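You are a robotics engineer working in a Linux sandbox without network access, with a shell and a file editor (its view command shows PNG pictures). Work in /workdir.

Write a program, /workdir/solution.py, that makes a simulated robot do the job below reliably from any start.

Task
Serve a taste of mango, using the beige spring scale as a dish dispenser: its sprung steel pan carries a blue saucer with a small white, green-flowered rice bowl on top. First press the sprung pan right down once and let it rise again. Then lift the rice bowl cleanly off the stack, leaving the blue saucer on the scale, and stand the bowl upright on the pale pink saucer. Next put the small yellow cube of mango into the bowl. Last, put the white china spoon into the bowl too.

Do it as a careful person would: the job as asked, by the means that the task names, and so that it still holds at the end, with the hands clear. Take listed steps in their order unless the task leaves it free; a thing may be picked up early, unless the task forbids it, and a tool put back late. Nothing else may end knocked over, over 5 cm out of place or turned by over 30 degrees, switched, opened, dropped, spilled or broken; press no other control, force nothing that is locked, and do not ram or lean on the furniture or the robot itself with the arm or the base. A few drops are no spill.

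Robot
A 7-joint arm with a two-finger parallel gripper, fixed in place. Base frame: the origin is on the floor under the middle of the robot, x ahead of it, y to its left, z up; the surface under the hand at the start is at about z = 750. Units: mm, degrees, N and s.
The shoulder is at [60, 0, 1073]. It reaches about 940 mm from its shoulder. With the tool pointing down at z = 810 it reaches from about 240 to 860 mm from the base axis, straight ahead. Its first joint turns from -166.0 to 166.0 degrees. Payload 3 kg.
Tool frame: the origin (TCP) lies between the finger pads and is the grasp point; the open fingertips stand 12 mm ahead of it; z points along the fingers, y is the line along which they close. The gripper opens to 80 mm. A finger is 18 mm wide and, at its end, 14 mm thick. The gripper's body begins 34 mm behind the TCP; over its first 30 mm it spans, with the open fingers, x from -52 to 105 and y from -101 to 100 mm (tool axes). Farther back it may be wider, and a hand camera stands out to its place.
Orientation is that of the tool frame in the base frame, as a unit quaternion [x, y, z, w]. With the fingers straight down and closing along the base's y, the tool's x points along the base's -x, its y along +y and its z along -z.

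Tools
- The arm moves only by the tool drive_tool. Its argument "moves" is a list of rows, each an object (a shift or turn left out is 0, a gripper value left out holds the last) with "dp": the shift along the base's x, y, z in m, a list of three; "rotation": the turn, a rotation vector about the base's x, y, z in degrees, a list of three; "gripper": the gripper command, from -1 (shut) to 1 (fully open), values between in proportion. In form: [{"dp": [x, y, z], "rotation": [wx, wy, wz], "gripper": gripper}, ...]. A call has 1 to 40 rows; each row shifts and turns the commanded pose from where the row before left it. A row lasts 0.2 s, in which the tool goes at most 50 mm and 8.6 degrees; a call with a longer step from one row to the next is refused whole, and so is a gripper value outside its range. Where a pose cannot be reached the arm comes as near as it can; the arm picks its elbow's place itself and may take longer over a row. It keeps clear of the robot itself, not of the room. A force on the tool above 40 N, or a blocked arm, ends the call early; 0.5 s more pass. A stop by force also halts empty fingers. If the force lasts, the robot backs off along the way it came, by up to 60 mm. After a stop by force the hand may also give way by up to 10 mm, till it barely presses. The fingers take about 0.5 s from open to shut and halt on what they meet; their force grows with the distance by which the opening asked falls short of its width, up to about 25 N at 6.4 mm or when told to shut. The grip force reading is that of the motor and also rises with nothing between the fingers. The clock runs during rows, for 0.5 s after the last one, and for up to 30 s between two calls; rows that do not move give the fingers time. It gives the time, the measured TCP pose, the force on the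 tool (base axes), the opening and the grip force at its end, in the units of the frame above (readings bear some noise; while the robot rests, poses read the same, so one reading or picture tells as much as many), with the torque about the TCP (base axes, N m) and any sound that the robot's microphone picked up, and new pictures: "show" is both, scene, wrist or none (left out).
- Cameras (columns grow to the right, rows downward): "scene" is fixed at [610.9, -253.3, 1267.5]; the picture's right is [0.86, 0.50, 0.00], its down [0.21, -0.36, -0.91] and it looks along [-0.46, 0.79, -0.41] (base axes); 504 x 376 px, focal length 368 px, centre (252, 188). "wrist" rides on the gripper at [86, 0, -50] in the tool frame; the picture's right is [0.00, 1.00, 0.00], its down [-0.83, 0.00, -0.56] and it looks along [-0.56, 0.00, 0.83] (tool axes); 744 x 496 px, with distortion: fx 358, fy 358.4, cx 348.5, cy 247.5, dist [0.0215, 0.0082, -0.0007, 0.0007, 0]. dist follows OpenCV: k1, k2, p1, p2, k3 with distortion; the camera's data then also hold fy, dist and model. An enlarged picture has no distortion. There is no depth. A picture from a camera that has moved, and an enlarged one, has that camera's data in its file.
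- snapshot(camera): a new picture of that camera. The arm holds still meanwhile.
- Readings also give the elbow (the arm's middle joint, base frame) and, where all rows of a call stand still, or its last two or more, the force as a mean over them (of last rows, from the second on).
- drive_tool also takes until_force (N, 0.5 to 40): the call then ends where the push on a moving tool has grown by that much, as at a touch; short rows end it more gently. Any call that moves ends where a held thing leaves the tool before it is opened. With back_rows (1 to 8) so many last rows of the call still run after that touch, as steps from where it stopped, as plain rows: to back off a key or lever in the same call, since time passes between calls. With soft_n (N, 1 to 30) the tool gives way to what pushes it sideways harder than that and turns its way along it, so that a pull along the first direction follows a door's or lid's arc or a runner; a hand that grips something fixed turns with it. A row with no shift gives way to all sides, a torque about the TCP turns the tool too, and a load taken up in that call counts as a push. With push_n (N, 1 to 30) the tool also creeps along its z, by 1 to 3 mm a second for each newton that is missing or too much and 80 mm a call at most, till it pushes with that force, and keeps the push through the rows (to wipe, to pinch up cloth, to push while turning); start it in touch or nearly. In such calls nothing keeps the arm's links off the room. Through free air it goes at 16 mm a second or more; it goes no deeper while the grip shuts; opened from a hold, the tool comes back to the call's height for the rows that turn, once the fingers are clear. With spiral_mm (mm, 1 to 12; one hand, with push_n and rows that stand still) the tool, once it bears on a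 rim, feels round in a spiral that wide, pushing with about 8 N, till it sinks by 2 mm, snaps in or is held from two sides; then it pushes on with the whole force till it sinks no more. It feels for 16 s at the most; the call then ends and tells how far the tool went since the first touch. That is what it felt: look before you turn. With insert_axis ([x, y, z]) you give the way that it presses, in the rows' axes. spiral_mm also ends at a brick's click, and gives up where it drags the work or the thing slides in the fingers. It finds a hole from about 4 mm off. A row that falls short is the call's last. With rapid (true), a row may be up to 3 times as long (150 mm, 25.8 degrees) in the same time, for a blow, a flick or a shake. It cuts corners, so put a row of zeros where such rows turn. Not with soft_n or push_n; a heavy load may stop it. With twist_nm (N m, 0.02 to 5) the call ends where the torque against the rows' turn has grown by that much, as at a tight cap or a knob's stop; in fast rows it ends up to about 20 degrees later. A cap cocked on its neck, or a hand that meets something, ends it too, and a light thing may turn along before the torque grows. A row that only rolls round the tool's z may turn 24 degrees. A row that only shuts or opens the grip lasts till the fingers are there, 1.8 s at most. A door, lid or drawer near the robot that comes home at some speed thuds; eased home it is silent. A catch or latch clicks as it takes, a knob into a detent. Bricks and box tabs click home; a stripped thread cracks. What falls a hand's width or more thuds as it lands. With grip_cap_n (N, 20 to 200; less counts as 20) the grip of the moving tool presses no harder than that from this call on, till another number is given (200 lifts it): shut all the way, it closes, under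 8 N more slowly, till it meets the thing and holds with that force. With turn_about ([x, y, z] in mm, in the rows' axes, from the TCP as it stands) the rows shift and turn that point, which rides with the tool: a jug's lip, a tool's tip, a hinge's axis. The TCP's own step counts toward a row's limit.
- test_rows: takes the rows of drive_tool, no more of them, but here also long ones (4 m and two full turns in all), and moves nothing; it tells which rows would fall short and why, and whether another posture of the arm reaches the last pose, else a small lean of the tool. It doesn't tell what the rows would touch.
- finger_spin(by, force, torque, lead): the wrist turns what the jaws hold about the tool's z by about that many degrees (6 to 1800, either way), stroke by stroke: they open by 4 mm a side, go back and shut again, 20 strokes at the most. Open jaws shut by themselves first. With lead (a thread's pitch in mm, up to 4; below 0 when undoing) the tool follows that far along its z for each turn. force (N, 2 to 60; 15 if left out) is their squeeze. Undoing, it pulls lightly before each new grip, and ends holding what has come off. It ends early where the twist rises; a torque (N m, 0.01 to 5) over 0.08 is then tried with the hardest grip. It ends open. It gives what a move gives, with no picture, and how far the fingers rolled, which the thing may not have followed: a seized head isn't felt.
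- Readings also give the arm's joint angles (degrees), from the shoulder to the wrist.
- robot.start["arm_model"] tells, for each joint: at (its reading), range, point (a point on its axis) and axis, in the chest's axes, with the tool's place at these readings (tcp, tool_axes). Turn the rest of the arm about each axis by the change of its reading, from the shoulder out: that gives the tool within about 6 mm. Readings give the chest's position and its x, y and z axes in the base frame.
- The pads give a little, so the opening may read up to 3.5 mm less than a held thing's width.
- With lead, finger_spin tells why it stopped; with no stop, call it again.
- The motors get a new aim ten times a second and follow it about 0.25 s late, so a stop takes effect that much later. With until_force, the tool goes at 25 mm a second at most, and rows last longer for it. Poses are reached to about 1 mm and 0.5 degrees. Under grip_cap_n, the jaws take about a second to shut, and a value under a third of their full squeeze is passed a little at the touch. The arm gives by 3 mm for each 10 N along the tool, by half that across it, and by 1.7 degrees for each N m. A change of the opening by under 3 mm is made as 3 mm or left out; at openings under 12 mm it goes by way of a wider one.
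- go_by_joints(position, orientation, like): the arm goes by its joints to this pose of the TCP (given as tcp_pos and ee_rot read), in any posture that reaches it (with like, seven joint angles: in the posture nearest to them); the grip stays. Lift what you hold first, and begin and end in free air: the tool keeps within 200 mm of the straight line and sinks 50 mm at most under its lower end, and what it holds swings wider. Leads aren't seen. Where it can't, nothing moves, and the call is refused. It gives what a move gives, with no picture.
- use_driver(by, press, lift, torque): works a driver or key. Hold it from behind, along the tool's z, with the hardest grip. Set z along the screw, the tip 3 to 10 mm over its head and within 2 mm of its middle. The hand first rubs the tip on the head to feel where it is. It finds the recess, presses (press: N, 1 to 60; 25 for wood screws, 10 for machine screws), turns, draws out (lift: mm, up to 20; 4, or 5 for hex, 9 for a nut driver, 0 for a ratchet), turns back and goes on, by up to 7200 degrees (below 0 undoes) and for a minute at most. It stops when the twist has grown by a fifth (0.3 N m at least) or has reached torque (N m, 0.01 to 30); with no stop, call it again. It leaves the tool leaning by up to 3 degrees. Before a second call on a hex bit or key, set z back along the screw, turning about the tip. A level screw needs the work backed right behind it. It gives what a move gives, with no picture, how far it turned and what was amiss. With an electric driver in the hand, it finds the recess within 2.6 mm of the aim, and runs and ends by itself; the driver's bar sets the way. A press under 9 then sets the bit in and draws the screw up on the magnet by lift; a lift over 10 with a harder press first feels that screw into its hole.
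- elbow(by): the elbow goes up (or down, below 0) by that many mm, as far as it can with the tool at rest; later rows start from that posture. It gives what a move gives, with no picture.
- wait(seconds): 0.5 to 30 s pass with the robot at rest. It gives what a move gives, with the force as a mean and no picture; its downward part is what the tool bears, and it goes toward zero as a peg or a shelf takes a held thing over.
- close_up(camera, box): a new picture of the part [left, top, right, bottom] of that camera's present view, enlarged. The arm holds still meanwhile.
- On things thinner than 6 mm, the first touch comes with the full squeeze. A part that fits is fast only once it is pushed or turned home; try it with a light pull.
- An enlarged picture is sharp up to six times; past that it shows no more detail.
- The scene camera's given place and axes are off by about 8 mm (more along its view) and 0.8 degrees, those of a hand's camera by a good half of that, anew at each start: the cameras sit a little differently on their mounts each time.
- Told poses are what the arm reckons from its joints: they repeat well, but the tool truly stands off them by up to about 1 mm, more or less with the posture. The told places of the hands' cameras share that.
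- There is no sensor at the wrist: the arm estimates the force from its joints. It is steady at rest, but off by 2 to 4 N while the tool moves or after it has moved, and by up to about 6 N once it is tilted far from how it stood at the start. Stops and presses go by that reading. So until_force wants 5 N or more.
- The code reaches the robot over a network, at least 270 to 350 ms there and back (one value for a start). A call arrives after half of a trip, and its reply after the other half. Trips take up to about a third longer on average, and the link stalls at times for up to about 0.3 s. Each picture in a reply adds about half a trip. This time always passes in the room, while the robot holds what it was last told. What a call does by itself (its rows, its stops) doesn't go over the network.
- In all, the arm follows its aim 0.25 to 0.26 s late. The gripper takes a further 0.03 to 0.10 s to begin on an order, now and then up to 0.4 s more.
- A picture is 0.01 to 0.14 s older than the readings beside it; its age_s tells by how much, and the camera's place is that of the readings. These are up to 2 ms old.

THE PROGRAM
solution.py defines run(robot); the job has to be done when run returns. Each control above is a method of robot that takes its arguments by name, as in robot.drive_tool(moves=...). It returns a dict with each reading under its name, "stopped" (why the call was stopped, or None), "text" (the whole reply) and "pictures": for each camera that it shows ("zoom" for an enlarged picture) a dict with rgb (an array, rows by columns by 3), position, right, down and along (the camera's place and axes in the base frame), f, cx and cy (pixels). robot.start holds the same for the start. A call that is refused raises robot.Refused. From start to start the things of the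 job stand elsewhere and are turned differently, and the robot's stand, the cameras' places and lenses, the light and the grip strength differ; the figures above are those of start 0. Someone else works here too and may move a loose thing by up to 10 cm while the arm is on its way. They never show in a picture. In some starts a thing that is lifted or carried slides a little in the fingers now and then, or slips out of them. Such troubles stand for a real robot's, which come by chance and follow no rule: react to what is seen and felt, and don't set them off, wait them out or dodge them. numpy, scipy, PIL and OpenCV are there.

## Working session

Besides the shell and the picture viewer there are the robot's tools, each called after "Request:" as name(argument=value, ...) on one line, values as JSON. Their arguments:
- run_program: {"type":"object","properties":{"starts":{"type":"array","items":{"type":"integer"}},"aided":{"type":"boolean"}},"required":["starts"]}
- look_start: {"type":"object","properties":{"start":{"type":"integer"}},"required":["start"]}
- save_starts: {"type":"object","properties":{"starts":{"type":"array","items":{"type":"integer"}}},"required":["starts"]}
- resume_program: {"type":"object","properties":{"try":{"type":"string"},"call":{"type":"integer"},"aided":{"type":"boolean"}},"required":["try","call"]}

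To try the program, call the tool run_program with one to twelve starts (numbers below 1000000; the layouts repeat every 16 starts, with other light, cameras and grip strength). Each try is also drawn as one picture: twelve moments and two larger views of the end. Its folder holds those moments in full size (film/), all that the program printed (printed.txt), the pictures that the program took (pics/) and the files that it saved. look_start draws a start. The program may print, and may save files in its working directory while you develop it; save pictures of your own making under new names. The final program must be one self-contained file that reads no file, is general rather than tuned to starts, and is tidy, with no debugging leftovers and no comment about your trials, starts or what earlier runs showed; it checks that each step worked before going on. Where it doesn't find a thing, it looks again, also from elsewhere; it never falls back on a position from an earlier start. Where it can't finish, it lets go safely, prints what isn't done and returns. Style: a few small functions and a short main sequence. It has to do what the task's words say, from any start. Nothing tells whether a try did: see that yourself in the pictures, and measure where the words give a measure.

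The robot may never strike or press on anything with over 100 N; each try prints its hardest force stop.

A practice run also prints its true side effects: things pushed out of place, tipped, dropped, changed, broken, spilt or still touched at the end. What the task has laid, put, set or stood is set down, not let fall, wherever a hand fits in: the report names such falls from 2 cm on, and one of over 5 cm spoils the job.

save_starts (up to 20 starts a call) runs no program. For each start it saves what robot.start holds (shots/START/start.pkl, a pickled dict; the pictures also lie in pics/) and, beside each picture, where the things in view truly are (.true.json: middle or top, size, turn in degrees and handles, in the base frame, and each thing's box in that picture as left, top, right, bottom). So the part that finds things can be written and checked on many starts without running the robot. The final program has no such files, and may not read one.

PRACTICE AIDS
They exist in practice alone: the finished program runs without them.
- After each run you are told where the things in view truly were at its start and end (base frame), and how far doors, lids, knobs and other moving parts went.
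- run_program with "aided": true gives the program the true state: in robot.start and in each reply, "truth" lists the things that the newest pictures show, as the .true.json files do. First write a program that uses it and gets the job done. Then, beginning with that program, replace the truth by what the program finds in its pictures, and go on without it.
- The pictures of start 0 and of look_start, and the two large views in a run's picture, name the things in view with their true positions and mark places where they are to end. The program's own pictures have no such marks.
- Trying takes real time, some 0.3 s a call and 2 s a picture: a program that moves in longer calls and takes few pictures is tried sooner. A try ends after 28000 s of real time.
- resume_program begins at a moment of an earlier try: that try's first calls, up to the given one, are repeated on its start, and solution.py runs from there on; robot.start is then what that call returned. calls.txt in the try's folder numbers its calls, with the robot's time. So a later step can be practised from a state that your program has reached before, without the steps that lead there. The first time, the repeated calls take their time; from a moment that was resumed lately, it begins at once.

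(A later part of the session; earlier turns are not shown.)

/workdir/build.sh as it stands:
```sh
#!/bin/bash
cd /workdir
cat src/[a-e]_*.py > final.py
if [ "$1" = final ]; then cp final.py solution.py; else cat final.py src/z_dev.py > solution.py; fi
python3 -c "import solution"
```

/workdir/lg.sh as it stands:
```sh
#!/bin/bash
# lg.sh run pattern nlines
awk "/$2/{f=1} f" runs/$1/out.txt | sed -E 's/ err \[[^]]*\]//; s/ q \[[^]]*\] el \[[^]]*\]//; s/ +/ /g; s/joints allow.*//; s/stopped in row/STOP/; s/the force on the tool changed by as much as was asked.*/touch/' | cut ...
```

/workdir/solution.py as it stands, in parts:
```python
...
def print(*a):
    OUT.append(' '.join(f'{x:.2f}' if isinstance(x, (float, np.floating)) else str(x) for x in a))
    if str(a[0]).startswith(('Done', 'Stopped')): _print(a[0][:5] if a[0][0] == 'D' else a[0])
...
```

View /workdir/runs/081_start700014/film.png

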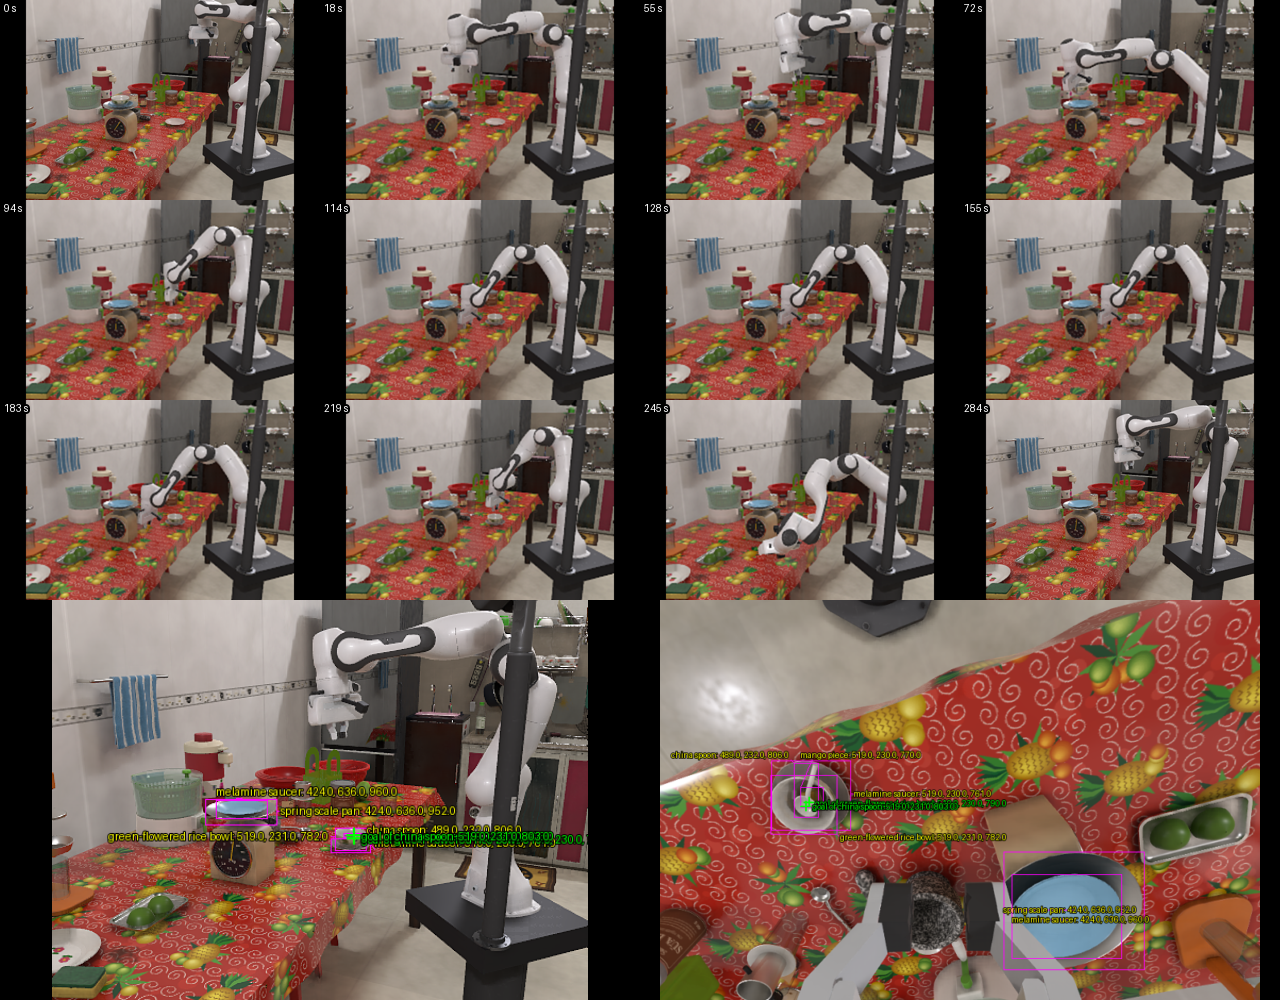

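```bash
cd /workdir && for s in 700014 700013; do echo == $s; ./lg.sh 081_start$s "== pick spoon" 40 170; done
```

```text
== 700014
== pick spoon: True
choose [495.5 231.3 811.9 180. -10. 0. ] gap [22.5]
t257.1 go(5) [495.5 231.3 905.9 180. -10. 0. ] F [0.5, -0.9, -0.3] gap 7.6 22.4 
look #13
 search bowl 130: [520.1 230.5 754. 0. ] 0.68; [537.2 229.7 754. 0. ] 0.22
 search bowl 130: [516.7 232.8 750. 0. ] 0.37; [539.8 229.5 750. 0. ] 0.19
hold [-55. 2. 14.] pitch 61
choose [486.1 232.5 832. 180. 26. 0. ] gap [22.4]
t261.2 go(1) [486.1 232.5 926. 180. 26. 0. ] F [-0.4, -1.9, -3.4] gap 7.6 21.9 
look #14
 search bowl 130: [520.2 230.3 754. 0. ] 1.02; [513.7 249.3 754. 0. ] 0.19
 search bowl 130: [521.3 230.3 750. 0. ] 0.53; [512.5 248.6 750. 0. ] 0.25
choose [486.2 232.3 832. 180. 26. 0. ] gap [22.4]
t264.1 go(1) [486.2 232.3 926. 180. 26. 0. ] F [-1.0, -1.3, -1.6] gap 7.6 22.1 
t268.2 go(1) [486.2 232.3 846. 180. 26. 0. ] F [-1.8, -1.4, 0.3] gap 7.6 21.9 
t270.8 go(1) [486.2 232.3 829. 180. 26. 0. ] F [-1.6, -1.4, -0.3] gap 7.6 21.8 
grip 19.6: 19.6 0.0
t275.0 go(1) [485.8 232.3 904.4 179.8 25.8 -0.1] F [-2.2, -0.9, -2.2] gap 19.6 0.1 
== put spoon: True
choose [498.2 230.3 900. 180. 5. 0. ] gap [85.1]
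t277.4 go(1) [498.2 230.3 900. 180. 5. 0. ] F [-1.8, -0.3, -1.6] gap 19.6 0.2 
look #15
 search bowl 130: [520. 230.4 754. 0. ] 0.87; [382.7 337.7 754. 0. ] 0.20
 search bowl 130: [520. 229.9 750. 0. ] 0.38; [518.9 212.2 750. 0. ] 0.16
== is_served spoon: True
Done: the bowl stands on the pink saucer with the mango and the spoon in it.
t284.2 go(1) [ 293.9 379.5 1190. 26.2 10. 0. ] F [0.0, 0.5, -0.4] gap 19.6 0.0 
== 700013
== pick spoon: True
choose [509.9 189.3 811.9 144. 32. 0. ] gap [20.9]
t242.7 go(8) [509.9 189.3 905.9 144. 32. 0. ] F [0.2, -1.2, -2.0] gap 7.1 43.7 
look #13
 search bowl 130: [489.9 202.4 754. 0. ] 0.69; [444.3 272.3 754. 0. ] 0.14
 search bowl 130: [490.1 202.9 750. 0. ] 0.41; [359.6 185.5 750. 0. ] 0.14
choose [509.8 188. 811.9 144. 32. 0. ] gap [20.9]
t245.2 go(1) [509.8 188. 905.9 144. 32. 0. ] F [0.6, -0.5, -2.4] gap 7.1 43.7 
t248.7 go(1) [509.8 188. 825.9 144. 32. 0. ] F [-1.0, -1.7, -1.4] gap 7.1 43.9 STOP 13: touch
t250.9 go(1) [509.8 188. 905.9 144. 32. 0. ] F [-0.9, -1.5, -1.7] gap 7.1 44.2 
choose [509.8 188. 811.9 144. -6.1 0. ] gap [23.9]
t253.9 go(1) [509.8 188. 905.9 144. -6.1 0. ] F [0.7, 0.8, -1.7] gap 7.1 44.1 
look #14
 search bowl 130: [489.3 203. 754. 0. ] 0.79; [509.3 184.9 754. 0. ] 0.35
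 search bowl 130: [485.8 206.8 750. 0. ] 0.46; [506.7 184.5 750. 0. ] 0.23
choose [509.2 188.5 811.9 144. -6.1 0. ] gap [23.9]
t256.7 go(1) [509.2 188.5 905.9 144. -6.1 0. ] F [0.6, 1.6, -2.2] gap 7.1 44.1 
t260.9 go(1) [509.2 188.5 825.9 144. -6.1 0. ] F [0.3, -0.2, -1.8] gap 7.1 44.4 
t263.6 go(1) [509.2 188.5 808.9 144. -6.1 0. ] F [-0.1, -0.3, -0.5] gap 7.1 44.6 STOP 9: touch
grip 19.1: 19.0 0.0
t267.8 go(1) [509.8 188.6 889.3 143.8 -6.3 0.3] F [1.1, -1.4, -1.5] gap 19.0 0.1 
== put spoon: True
choose [471.5 215.9 900. 144. 5. 0. ] gap [85.2]
t270.1 go(1) [471.5 215.9 900. 144. 5. 0. ] F [0.6, -1.6, -3.3] gap 19.0 0.0 
look #15
 search bowl 130: [486.8 204.2 754. 0. ] 0.94; [507.3 183.4 754. 0. ] 0.21
 search bowl 130: [483.7 205.3 750. 0. ] 0.49; [497.8 190.7 750. 0. ] 0.24
== is_served spoon: True
Done: the bowl stands on the pink saucer with the mango and the spoon in it.
t276.1 go(1) [ 288.9 383.3 1190. 27. 10. 0. ] F [0.9, -1.2, -3.2] gap 19.0 0.1 
```

```bash
cd /workdir && ./build.sh final && cp solution.py final_082.py && awk 'length>125' solution.py | wc -l && python3 -c "print([s%16 for s in [710001,720003,730005,740007,750009,760010,770011,780012,790013,800014,810015,820002]])"
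```

```text
0
[1, 3, 5, 7, 9, 10, 11, 12, 13, 14, 15, 2]
```

Request:
run_program(starts=[710001,720003,730005,740007,750009,760010,770011,780012,790013,800014,810015,820002])

```text
start 710001: the program ran to its end; ended at 220 s after 114 calls; force stops 0; side effects: none; picture: runs/082_start710001/film.png
truly, at the start (base frame, mm): spring scale pan middle [424.0, 636.0, 951.0], slid to 2.2 (shut 0.0, open 22.0); green-flowered rice bowl middle [424.0, 636.0, 979.0], turned -135.0 degrees; melamine saucer middle [505.0, 317.0, 761.0], turned 32.0 degrees; mango piece middle [308.0, 485.0, 762.0], turned 139.0 degrees; china spoon middle [189.0, 739.0, 757.0], turned -28.0 degrees; melamine saucer middle [424.0, 636.0, 958.0], turned -135.0 degrees
truly, at the end (base frame, mm): spring scale pan middle [424.0, 636.0, 952.0], slid to 0.6 (shut 0.0, open 22.0); green-flowered rice bowl middle [506.0, 315.0, 782.0], turned -134.0 degrees; melamine saucer middle [505.0, 317.0, 761.0], turned 32.0 degrees; mango piece middle [506.0, 312.0, 770.0], turned 132.0 degrees; china spoon middle [491.0, 321.0, 803.0], turned -25.0 degrees; melamine saucer middle [424.0, 636.0, 960.0], turned -135.0 degrees
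truly, parts that move: spring scale pan slides from 0 (shut) to 22 (open) mm: 2.2 at the start, 0.6 to 22 on the way, 0.6 at the end; spring scale needle turns from 0 (shut) to 360 (open) degrees: 35.2 at the start, 10 to 356.4 on the way, 10 at the end; salad spinner crank turns from 0 (shut) to 360 (open) degrees: 0 at the start, 0 to 0 on the way, 0 at the end
Done: the bowl stands on the pink saucer with the mango and the spoon in it.

start 720003: the program ran to its end; ended at 221 s after 114 calls; force stops 0; side effects: none; picture: runs/082_start720003/film.png
truly, at the start (base frame, mm): spring scale pan middle [424.0, 636.0, 951.0], slid to 2.2 (shut 0.0, open 22.0); green-flowered rice bowl middle [424.0, 636.0, 979.0], turned -135.0 degrees; melamine saucer middle [436.0, 330.0, 761.0], turned -112.0 degrees; mango piece middle [244.0, 675.0, 762.0], turned 85.0 degrees; china spoon middle [193.0, 528.0, 757.0], turned -174.0 degrees; melamine saucer middle [424.0, 636.0, 958.0], turned -135.0 degrees
truly, at the end (base frame, mm): spring scale pan middle [424.0, 637.0, 952.0], slid to 0.6 (shut 0.0, open 22.0); green-flowered rice bowl middle [436.0, 330.0, 782.0], turned -133.0 degrees; melamine saucer middle [436.0, 330.0, 761.0], turned -112.0 degrees; mango piece middle [438.0, 331.0, 770.0], turned 88.0 degrees; china spoon middle [453.0, 328.0, 802.0], turned -179.0 degrees; melamine saucer middle [424.0, 637.0, 960.0], turned -135.0 degrees
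truly, parts that move: spring scale pan slides from 0 (shut) to 22 (open) mm: 2.2 at the start, 0.6 to 22 on the way, 0.6 at the end; spring scale needle turns from 0 (shut) to 360 (open) degrees: 35.2 at the start, 10 to 356.4 on the way, 10 at the end; salad spinner crank turns from 0 (shut) to 360 (open) degrees: 0 at the start, 0 to 0 on the way, 0 at the end
Done: the bowl stands on the pink saucer with the mango and the spoon in it.

start 730005: the program ran to its end; ended at 289 s after 143 calls; force stops 0; side effects: none; picture: runs/082_start730005/film.png
truly, at the start (base frame, mm): spring scale pan middle [460.0, 601.0, 951.0], slid to 2.2 (shut 0.0, open 22.0); green-flowered rice bowl middle [460.0, 601.0, 979.0], turned -135.0 degrees; melamine saucer middle [513.0, 325.0, 761.0], turned 140.0 degrees; mango piece middle [296.0, 705.0, 762.0], turned 37.0 degrees; china spoon middle [276.0, 617.0, 757.0], turned -26.0 degrees; melamine saucer middle [460.0, 601.0, 958.0], turned -135.0 degrees
truly, at the end (base frame, mm): spring scale pan middle [460.0, 601.0, 952.0], slid to 0.6 (shut 0.0, open 22.0); green-flowered rice bowl middle [513.0, 327.0, 782.0], turned -132.0 degrees; melamine saucer middle [513.0, 325.0, 761.0], turned 140.0 degrees; mango piece middle [510.0, 325.0, 770.0], turned 24.0 degrees; china spoon middle [494.0, 333.0, 804.0], turned -24.0 degrees; melamine saucer middle [460.0, 601.0, 960.0], turned -135.0 degrees; spring scale needle middle [412.0, 644.0, 857.0], turned to 10.0 degrees (shut 0.0, open 360.0)
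truly, parts that move: spring scale pan slides from 0 (shut) to 22 (open) mm: 2.2 at the start, 0.6 to 22 on the way, 0.6 at the end; spring scale needle turns from 0 (shut) to 360 (open) degrees: 35.2 at the start, 10 to 356.4 on the way, 10 at the end; salad spinner crank turns from 0 (shut) to 360 (open) degrees: 0 at the start, 0 to 0 on the way, 0 at the end
Done: the bowl stands on the pink saucer with the mango and the spoon in it.

start 740007: the program ran to its end; ended at 343 s after 172 calls; force stops 0; side effects: none; picture: runs/082_start740007/film.png
truly, at the start (base frame, mm): spring scale pan middle [389.0, 672.0, 951.0], slid to 2.2 (shut 0.0, open 22.0); green-flowered rice bowl middle [389.0, 672.0, 979.0], turned -135.0 degrees; melamine saucer middle [487.0, 298.0, 761.0], turned 89.0 degrees; mango piece middle [142.0, 713.0, 762.0], turned 6.0 degrees; china spoon middle [53.0, 675.0, 757.0], turned -76.0 degrees; melamine saucer middle [389.0, 672.0, 958.0], turned -135.0 degrees
truly, at the end (base frame, mm): spring scale pan middle [389.0, 672.0, 952.0], slid to 0.6 (shut 0.0, open 22.0); green-flowered rice bowl middle [488.0, 296.0, 782.0], turned -127.0 degrees; melamine saucer middle [487.0, 298.0, 761.0], turned 89.0 degrees; mango piece middle [490.0, 297.0, 770.0], turned 0.0 degrees; china spoon middle [482.0, 312.0, 802.0], turned -85.0 degrees; melamine saucer middle [389.0, 672.0, 960.0], turned -135.0 degrees
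truly, parts that move: spring scale pan slides from 0 (shut) to 22 (open) mm: 2.2 at the start, 0.6 to 22 on the way, 0.6 at the end; spring scale needle turns from 0 (shut) to 360 (open) degrees: 35.2 at the start, 9.9 to 35.2 on the way, 9.9 at the end; salad spinner crank turns from 0 (shut) to 360 (open) degrees: 0 at the start, 0 to 0 on the way, 0 at the end
Done: the bowl stands on the pink saucer with the mango and the spoon in it.

start 750009: the program ran to its end; ended at 294 s after 141 calls; force stops 0; side effects: none; picture: runs/082_start750009/film.png
truly, at the start (base frame, mm): spring scale pan middle [424.0, 636.0, 951.0], slid to 2.2 (shut 0.0, open 22.0); green-flowered rice bowl middle [424.0, 636.0, 979.0], turned -135.0 degrees; melamine saucer middle [458.0, 233.0, 761.0], turned 48.0 degrees; mango piece middle [241.0, 459.0, 762.0], turned 62.0 degrees; china spoon middle [234.0, 723.0, 757.0], turned 120.0 degrees; melamine saucer middle [424.0, 636.0, 958.0], turned -135.0 degrees
truly, at the end (base frame, mm): spring scale pan middle [424.0, 636.0, 952.0], slid to 0.6 (shut 0.0, open 22.0); green-flowered rice bowl middle [460.0, 233.0, 782.0], turned -135.0 degrees; melamine saucer middle [458.0, 233.0, 761.0], turned 47.0 degrees; china spoon middle [468.0, 218.0, 802.0], turned 121.0 degrees; melamine saucer middle [424.0, 636.0, 960.0], turned -135.0 degrees
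truly, parts that move: spring scale pan slides from 0 (shut) to 22 (open) mm: 2.2 at the start, 0.6 to 22 on the way, 0.6 at the end; spring scale needle turns from 0 (shut) to 360 (open) degrees: 35.2 at the start, 35.2 to 35.2 on the way, 35.2 at the end; salad spinner crank turns from 0 (shut) to 360 (open) degrees: 0 at the start, 0 to 0 on the way, 0 at the end; salad spinner lid turns from 0 (shut) to 100 (open) degrees: -0 at the start, -0 to -0 on the way, -0 at the end
Done: the bowl stands on the pink saucer with the mango and the spoon in it.

start 760010: the program ran to its end; ended at 338 s after 175 calls; force stops 0; side effects: none; picture: runs/082_start760010/film.png
truly, at the start (base frame, mm): spring scale pan middle [389.0, 601.0, 951.0], slid to 2.2 (shut 0.0, open 22.0); green-flowered rice bowl middle [389.0, 601.0, 979.0], turned -135.0 degrees; melamine saucer middle [489.0, 190.0, 761.0], turned -167.0 degrees; mango piece middle [369.0, 366.0, 762.0], turned -28.0 degrees; china spoon middle [105.0, 542.0, 757.0], turned -36.0 degrees; melamine saucer middle [389.0, 601.0, 958.0], turned -135.0 degrees
truly, at the end (base frame, mm): spring scale pan middle [389.0, 601.0, 952.0], slid to 0.6 (shut 0.0, open 22.0); green-flowered rice bowl middle [491.0, 190.0, 782.0], turned -134.0 degrees; melamine saucer middle [490.0, 190.0, 761.0], turned -167.0 degrees; mango piece middle [491.0, 190.0, 770.0], turned -27.0 degrees; china spoon middle [476.0, 199.0, 803.0], turned -35.0 degrees; melamine saucer middle [389.0, 601.0, 960.0], turned -135.0 degrees; spring scale middle [389.0, 601.0, 833.0], turned -135.0 degrees
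truly, parts that move: spring scale pan slides from 0 (shut) to 22 (open) mm: 2.2 at the start, 0.6 to 22 on the way, 0.6 at the end; spring scale needle turns from 0 (shut) to 360 (open) degrees: 35.2 at the start, 10 to 35.2 on the way, 10 at the end; salad spinner crank turns from 0 (shut) to 360 (open) degrees: 0 at the start, 0 to 0 on the way, 0 at the end
Done: the bowl stands on the pink saucer with the mango and the spoon in it.

start 770011: the program ran to its end; ended at 375 s after 187 calls; force stops 0; side effects: none; picture: runs/082_start770011/film.png
truly, at the start (base frame, mm): spring scale pan middle [424.0, 566.0, 951.0], slid to 2.2 (shut 0.0, open 22.0); green-flowered rice bowl middle [424.0, 566.0, 979.0], turned -135.0 degrees; melamine saucer middle [554.0, 238.0, 761.0], turned -44.0 degrees; mango piece middle [121.0, 554.0, 762.0], turned 13.0 degrees; china spoon middle [215.0, 461.0, 757.0], turned 161.0 degrees; melamine saucer middle [424.0, 566.0, 958.0], turned -135.0 degrees
truly, at the end (base frame, mm): spring scale pan middle [424.0, 566.0, 952.0], slid to 0.6 (shut 0.0, open 22.0); green-flowered rice bowl middle [555.0, 239.0, 782.0], turned -132.0 degrees; melamine saucer middle [555.0, 238.0, 761.0], turned -44.0 degrees; mango piece middle [556.0, 235.0, 770.0], turned 13.0 degrees; china spoon middle [574.0, 238.0, 803.0], turned 161.0 degrees; melamine saucer middle [424.0, 566.0, 960.0], turned -135.0 degrees; spring scale needle middle [376.0, 608.0, 857.0], turned to 10.0 degrees (shut 0.0, open 360.0); spring scale middle [424.0, 566.0, 833.0], turned -135.0 degrees
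truly, parts that move: spring scale pan slides from 0 (shut) to 22 (open) mm: 2.2 at the start, 0.6 to 22 on the way, 0.6 at the end; spring scale needle turns from 0 (shut) to 360 (open) degrees: 35.2 at the start, 10 to 356.4 on the way, 10 at the end; salad spinner crank turns from 0 (shut) to 360 (open) degrees: 0 at the start, 0 to 0 on the way, 0 at the end
Done: the bowl stands on the pink saucer with the mango and the spoon in it.

start 780012: the program ran to its end; ended at 301 s after 145 calls; force stops 0; side effects: none; picture: runs/082_start780012/film.png
truly, at the start (base frame, mm): spring scale pan middle [389.0, 601.0, 951.0], slid to 2.2 (shut 0.0, open 22.0); green-flowered rice bowl middle [389.0, 601.0, 979.0], turned -135.0 degrees; melamine saucer middle [478.0, 216.0, 761.0], turned -106.0 degrees; mango piece middle [301.0, 658.0, 762.0], turned 146.0 degrees; china spoon middle [179.0, 771.0, 757.0], turned -65.0 degrees; melamine saucer middle [389.0, 601.0, 958.0], turned -135.0 degrees
truly, at the end (base frame, mm): spring scale pan middle [389.0, 601.0, 952.0], slid to 0.6 (shut 0.0, open 22.0); green-flowered rice bowl middle [476.0, 216.0, 782.0], turned -131.0 degrees; melamine saucer middle [478.0, 216.0, 761.0], turned -106.0 degrees; mango piece middle [476.0, 216.0, 770.0], turned 169.0 degrees; china spoon middle [465.0, 230.0, 803.0], turned -62.0 degrees; melamine saucer middle [389.0, 601.0, 960.0], turned -135.0 degrees; spring scale needle middle [341.0, 644.0, 857.0], turned to 10.0 degrees (shut 0.0, open 360.0); spring scale middle [389.0, 601.0, 833.0], turned -135.0 degrees
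truly, parts that move: spring scale pan slides from 0 (shut) to 22 (open) mm: 2.2 at the start, 0.6 to 22 on the way, 0.6 at the end; spring scale needle turns from 0 (shut) to 360 (open) degrees: 35.2 at the start, 10 to 35.2 on the way, 10 at the end; salad spinner crank turns from 0 (shut) to 360 (open) degrees: 0 at the start, 0 to 0 on the way, 0 at the end
Done: the bowl stands on the pink saucer with the mango and the spoon in it.

start 790013: the program ran to its end; ended at 289 s after 141 calls; force stops 0; side effects: none; picture: runs/082_start790013/film.png
truly, at the start (base frame, mm): spring scale pan middle [389.0, 601.0, 951.0], slid to 2.2 (shut 0.0, open 22.0); green-flowered rice bowl middle [389.0, 601.0, 979.0], turned -135.0 degrees; melamine saucer middle [488.0, 202.0, 761.0], turned 156.0 degrees; mango piece middle [290.0, 337.0, 762.0], turned -138.0 degrees; china spoon middle [126.0, 701.0, 757.0], turned 141.0 degrees; melamine saucer middle [389.0, 601.0, 958.0], turned -135.0 degrees
truly, at the end (base frame, mm): spring scale pan middle [389.0, 601.0, 952.0], slid to 0.6 (shut 0.0, open 22.0); green-flowered rice bowl middle [488.0, 203.0, 782.0], turned -134.0 degrees; melamine saucer middle [488.0, 202.0, 761.0], turned 156.0 degrees; mango piece middle [491.0, 199.0, 770.0], turned -140.0 degrees; china spoon middle [508.0, 197.0, 801.0], turned 142.0 degrees; melamine saucer middle [389.0, 601.0, 960.0], turned -135.0 degrees; spring scale needle middle [341.0, 644.0, 857.0], turned to 10.0 degrees (shut 0.0, open 360.0); spring scale middle [389.0, 601.0, 833.0], turned -135.0 degrees
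truly, parts that move: spring scale pan slides from 0 (shut) to 22 (open) mm: 2.2 at the start, 0.6 to 22 on the way, 0.6 at the end; spring scale needle turns from 0 (shut) to 360 (open) degrees: 35.2 at the start, 10 to 356.4 on the way, 10 at the end; salad spinner crank turns from 0 (shut) to 360 (open) degrees: 0 at the start, 0 to 0 on the way, 0 at the end
Done: the bowl stands on the pink saucer with the mango and the spoon in it.

start 800014: the program ran to its end; ended at 298 s after 141 calls; force stops 0; side effects: none; picture: runs/082_start800014/film.png
truly, at the start (base frame, mm): spring scale pan middle [424.0, 636.0, 951.0], slid to 2.2 (shut 0.0, open 22.0); green-flowered rice bowl middle [424.0, 636.0, 979.0], turned -135.0 degrees; melamine saucer middle [518.0, 230.0, 761.0], turned 99.0 degrees; mango piece middle [515.0, 434.0, 762.0], turned 37.0 degrees; china spoon middle [182.0, 634.0, 757.0], turned -3.0 degrees; melamine saucer middle [424.0, 636.0, 958.0], turned -135.0 degrees
truly, at the end (base frame, mm): spring scale pan middle [424.0, 637.0, 952.0], slid to 0.6 (shut 0.0, open 22.0); green-flowered rice bowl middle [517.0, 230.0, 782.0], turned -135.0 degrees; melamine saucer middle [518.0, 230.0, 761.0], turned 99.0 degrees; mango piece middle [519.0, 230.0, 770.0], turned 37.0 degrees; china spoon middle [501.0, 233.0, 803.0], turned 2.0 degrees; melamine saucer middle [424.0, 637.0, 960.0], turned -135.0 degrees
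truly, parts that move: spring scale pan slides from 0 (shut) to 22 (open) mm: 2.2 at the start, 0.6 to 22 on the way, 0.6 at the end; spring scale needle turns from 0 (shut) to 360 (open) degrees: 35.2 at the start, 10 to 356.4 on the way, 10 at the end; salad spinner crank turns from 0 (shut) to 360 (open) degrees: 0 at the start, 0 to 0 on the way, 0 at the end
Done: the bowl stands on the pink saucer with the mango and the spoon in it.

start 810015: the program ran to its end; ended at 227 s after 116 calls; force stops 0; side effects: none; picture: runs/082_start810015/film.png
truly, at the start (base frame, mm): spring scale pan middle [424.0, 566.0, 951.0], slid to 2.2 (shut 0.0, open 22.0); green-flowered rice bowl middle [424.0, 566.0, 979.0], turned -135.0 degrees; melamine saucer middle [607.0, 135.0, 761.0], turned 40.0 degrees; mango piece middle [348.0, 429.0, 762.0], turned -23.0 degrees; china spoon middle [182.0, 622.0, 757.0], turned 63.0 degrees; melamine saucer middle [424.0, 566.0, 958.0], turned -135.0 degrees
truly, at the end (base frame, mm): spring scale pan middle [424.0, 566.0, 952.0], slid to 0.6 (shut 0.0, open 22.0); green-flowered rice bowl middle [609.0, 136.0, 782.0], turned -133.0 degrees; melamine saucer middle [608.0, 135.0, 761.0], turned 39.0 degrees; mango piece middle [610.0, 132.0, 770.0], turned -24.0 degrees; china spoon middle [597.0, 123.0, 801.0], turned 54.0 degrees; melamine saucer middle [424.0, 566.0, 960.0], turned -135.0 degrees; spring scale needle middle [376.0, 608.0, 857.0], turned to 10.0 degrees (shut 0.0, open 360.0); spring scale middle [424.0, 566.0, 833.0], turned -135.0 degrees
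truly, parts that move: spring scale pan slides from 0 (shut) to 22 (open) mm: 2.2 at the start, 0.6 to 22 on the way, 0.6 at the end; spring scale needle turns from 0 (shut) to 360 (open) degrees: 35.2 at the start, 10 to 356.4 on the way, 10 at the end; salad spinner crank turns from 0 (shut) to 360 (open) degrees: 0 at the start, 0 to 0 on the way, 0 at the end
Done: the bowl stands on the pink saucer with the mango and the spoon in it.

start 820002: the program ran to its end; ended at 242 s after 116 calls; force stops 0; side effects: none; picture: runs/082_start820002/film.png
truly, at the start (base frame, mm): spring scale pan middle [318.0, 601.0, 951.0], slid to 2.2 (shut 0.0, open 22.0); green-flowered rice bowl middle [318.0, 601.0, 979.0], turned -135.0 degrees; melamine saucer middle [252.0, 309.0, 761.0], turned 69.0 degrees; mango piece middle [173.0, 651.0, 762.0], turned 54.0 degrees; china spoon middle [28.0, 529.0, 757.0], turned -9.0 degrees; melamine saucer middle [318.0, 601.0, 958.0], turned -135.0 degrees
truly, at the end (base frame, mm): spring scale pan middle [318.0, 601.0, 952.0], slid to 0.6 (shut 0.0, open 22.0); green-flowered rice bowl middle [252.0, 308.0, 782.0], turned -136.0 degrees; melamine saucer middle [252.0, 309.0, 761.0], turned 69.0 degrees; mango piece middle [246.0, 311.0, 770.0], turned 60.0 degrees; china spoon middle [234.0, 307.0, 801.0], turned -18.0 degrees; melamine saucer middle [318.0, 601.0, 960.0], turned -135.0 degrees; spring scale middle [318.0, 601.0, 833.0], turned -135.0 degrees
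truly, parts that move: spring scale pan slides from 0 (shut) to 22 (open) mm: 2.2 at the start, 0.6 to 22 on the way, 0.6 at the end; spring scale needle turns from 0 (shut) to 360 (open) degrees: 35.2 at the start, 35.2 to 35.2 on the way, 35.2 at the end; salad spinner crank turns from 0 (shut) to 360 (open) degrees: 0 at the start, 0 to 0 on the way, 0 at the end
Done: the bowl stands on the pink saucer with the mango and the spoon in it.
```

```bash
cd /workdir && ls runs/082_start750009 runs/082_start750009/pics | head -60; cat > endsheet.py <<'EOF'
import sys, glob, cv2, numpy as np
tiles = []
for d in sorted(glob.glob(f'runs/{sys.argv[1]}_start*')):
    pics = sorted(glob.glob(d + '/pics/*wrist*.png')) or sorted(glob.glob(d + '/pics/*wrist*.jpg'))
    for p in (pics[-1],):
        im = cv2.imread(p)
        im = cv2.resize(im[40:400, 150:550], (400, 360))
        cv2.putText(im, d.split('start')[1], (4, 20), 0, 0.7, (0, 0, 0), 4); cv2.putText(im, d.split('start')[1], (4, 20), 0, 0.7, (255, 255, 255), 1)
        tiles.append(im)
while len(tiles) % 4: tiles.append(np.zeros_like(tiles[0]))
cv2.imwrite(f'v/end_{sys.argv[1]}.png', np.vstack([np.hstack(tiles[i:i + 4]) for i in range(0, len(tiles), 4)]))
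EOF
python3 endsheet.py 082
```

```text
runs/082_start750009:
calls.txt
film
film.png
pics
printed.txt
solution.py

runs/082_start750009/pics:
000_scene.json
000_scene.png
000_wrist.json
000_wrist.png
004_wrist.json
004_wrist.png
007_wrist.json
007_wrist.png
009_wrist.json
009_wrist.png
012_wrist.json
012_wrist.png
014_wrist.json
014_wrist.png
021_wrist.json
021_wrist.png
036_wrist.json
036_wrist.png
042_wrist.json
042_wrist.png
056_wrist.json
056_wrist.png
068_wrist.json
068_wrist.png
071_wrist.json
071_wrist.png
077_wrist.json
077_wrist.png
127_wrist.json
127_wrist.png
139_wrist.json
139_wrist.png
144_wrist.json
144_wrist.png
157_wrist.json
157_wrist.png
168_wrist.json
168_wrist.png
```

View /workdir/runs/082_start750009/film.png

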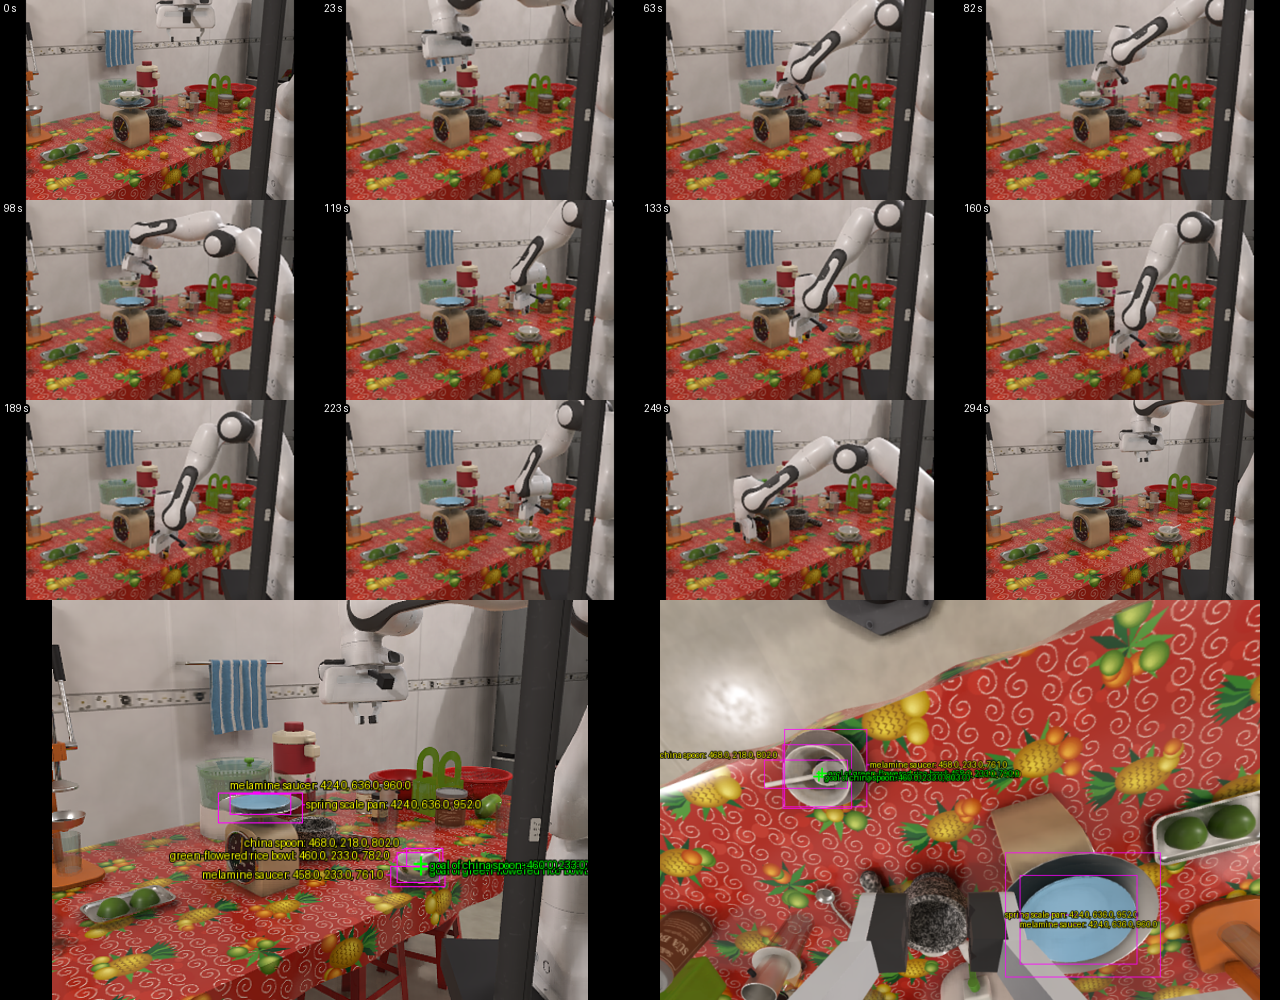

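```bash
cd /workdir && python3 -c "
import cv2, numpy as np
ims=[cv2.imread(f'runs/082_start750009/pics/{n}_wrist.png')[20:400,130:570] for n in ('139','157','168')]
cv2.imwrite('v/m750009.png', np.hstack(ims))"
```

```text
(no output)
```

View /workdir/v/m750009.png

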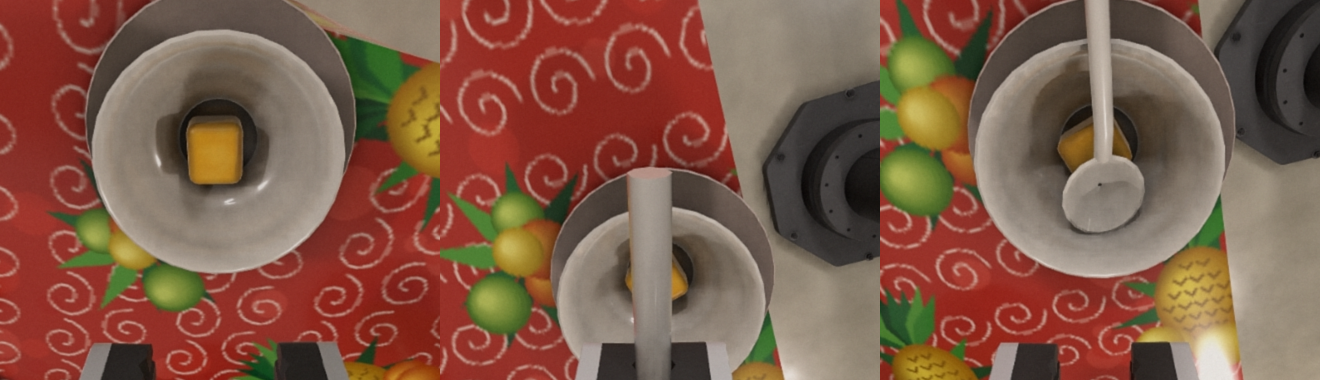

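View /workdir/v/end_082.png

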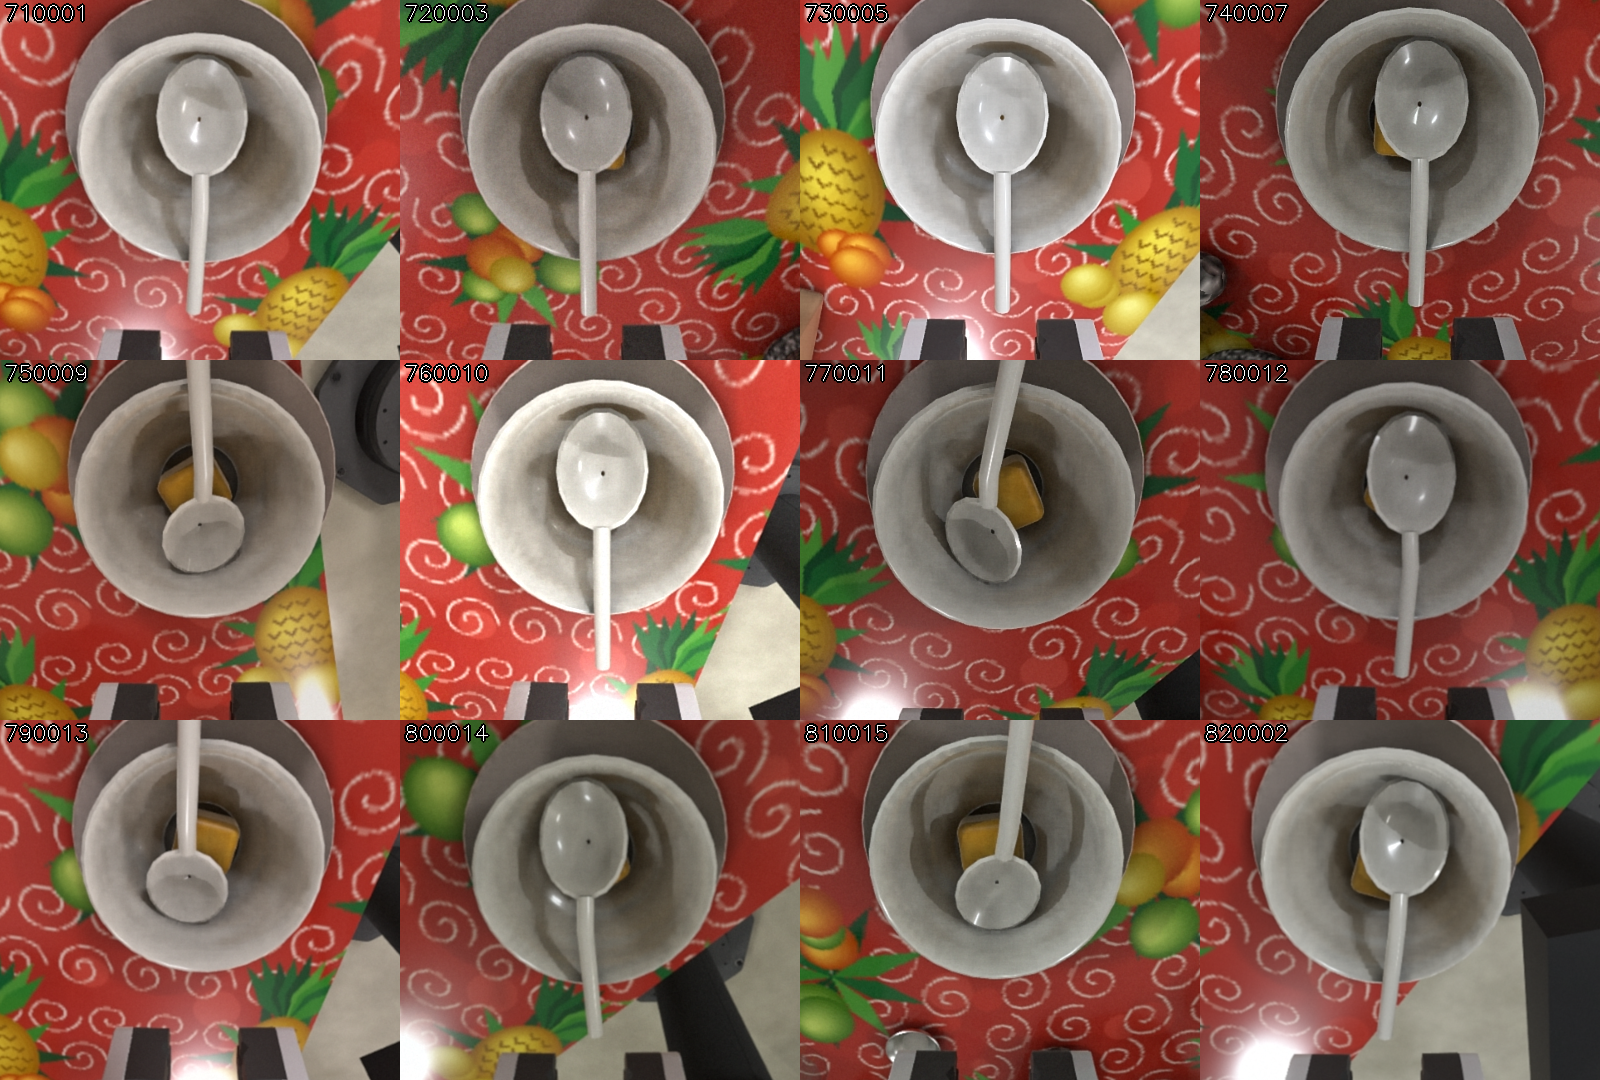

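```bash
cd /workdir && head -c 1200 runs/082_start770011/calls.txt; echo; for d in runs/082_start*; do echo $d $(grep -ci "left the tool" $d/calls.txt) $(grep -ci "thud" $d/calls.txt) $(ls $d/pics/*wrist.png | wc -l); done; cat runs/082_start770011/printed.txt
```

```text
1 0.2 s test_rows
2 2.0 s test_rows
3 4.6 s drive_tool
4 4.9 s snapshot
5 8.2 s drive_tool
6 8.5 s snapshot
7 10.8 s drive_tool
8 11.1 s snapshot
9 15.5 s drive_tool
10 15.8 s snapshot
11 19.4 s drive_tool
12 19.7 s snapshot
13 20.9 s elbow
14 50.6 s drive_tool
15 50.9 s test_rows
16 53.5 s drive_tool
17 53.8 s snapshot
18 58.0 s drive_tool
19 60.8 s drive_tool
20 62.2 s drive_tool
21 63.6 s drive_tool
22 65.0 s drive_tool
23 66.4 s drive_tool
24 69.6 s drive_tool
25 71.0 s drive_tool
26 71.3 s test_rows
27 72.2 s drive_tool
28 72.5 s snapshot
29 74.6 s drive_tool
30 74.9 s test_rows
31 75.2 s test_rows
32 77.4 s drive_tool
33 77.7 s snapshot
34 79.2 s test_rows
35 80.2 s drive_tool
36 84.0 s drive_tool
37 85.6 s drive_tool
38 86.6 s drive_tool
39 89.2 s drive_tool
40 89.6 s test_rows
41 89.9 s test_rows
42 95.9 s drive_tool
43 96.2 s snapshot
44 97.1 s test_rows
45 98.1 s drive_tool
46 100.3 s drive_tool
47 102.9 s drive_tool
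48 104.5 s drive_tool
49 106.9 s drive_tool
50 107.2 s test_rows
51 107.5 s test_rows
52 109.0 s drive_tool
53 109.3 s snapshot
54 110.2 s test_rows
55 113.2 s drive_tool
56 113.5 s snapshot
57 115.4 s drive_tool
58 115.9 s test_rows
59 116.2 s test_rows
60 1
runs/082_start710001 0 0 18
runs/082_start720003 0 0 18
runs/082_start730005 0 0 18
runs/082_start740007 0 0 24
runs/082_start750009 0 0 18
runs/082_start760010 0 0 24
runs/082_start770011 0 0 19
runs/082_start780012 0 0 18
runs/082_start790013 0 0 18
runs/082_start800014 0 0 18
runs/082_start810015 0 0 18
runs/082_start820002 0 0 18
Done: the bowl stands on the pink saucer with the mango and the spoon in it.
```

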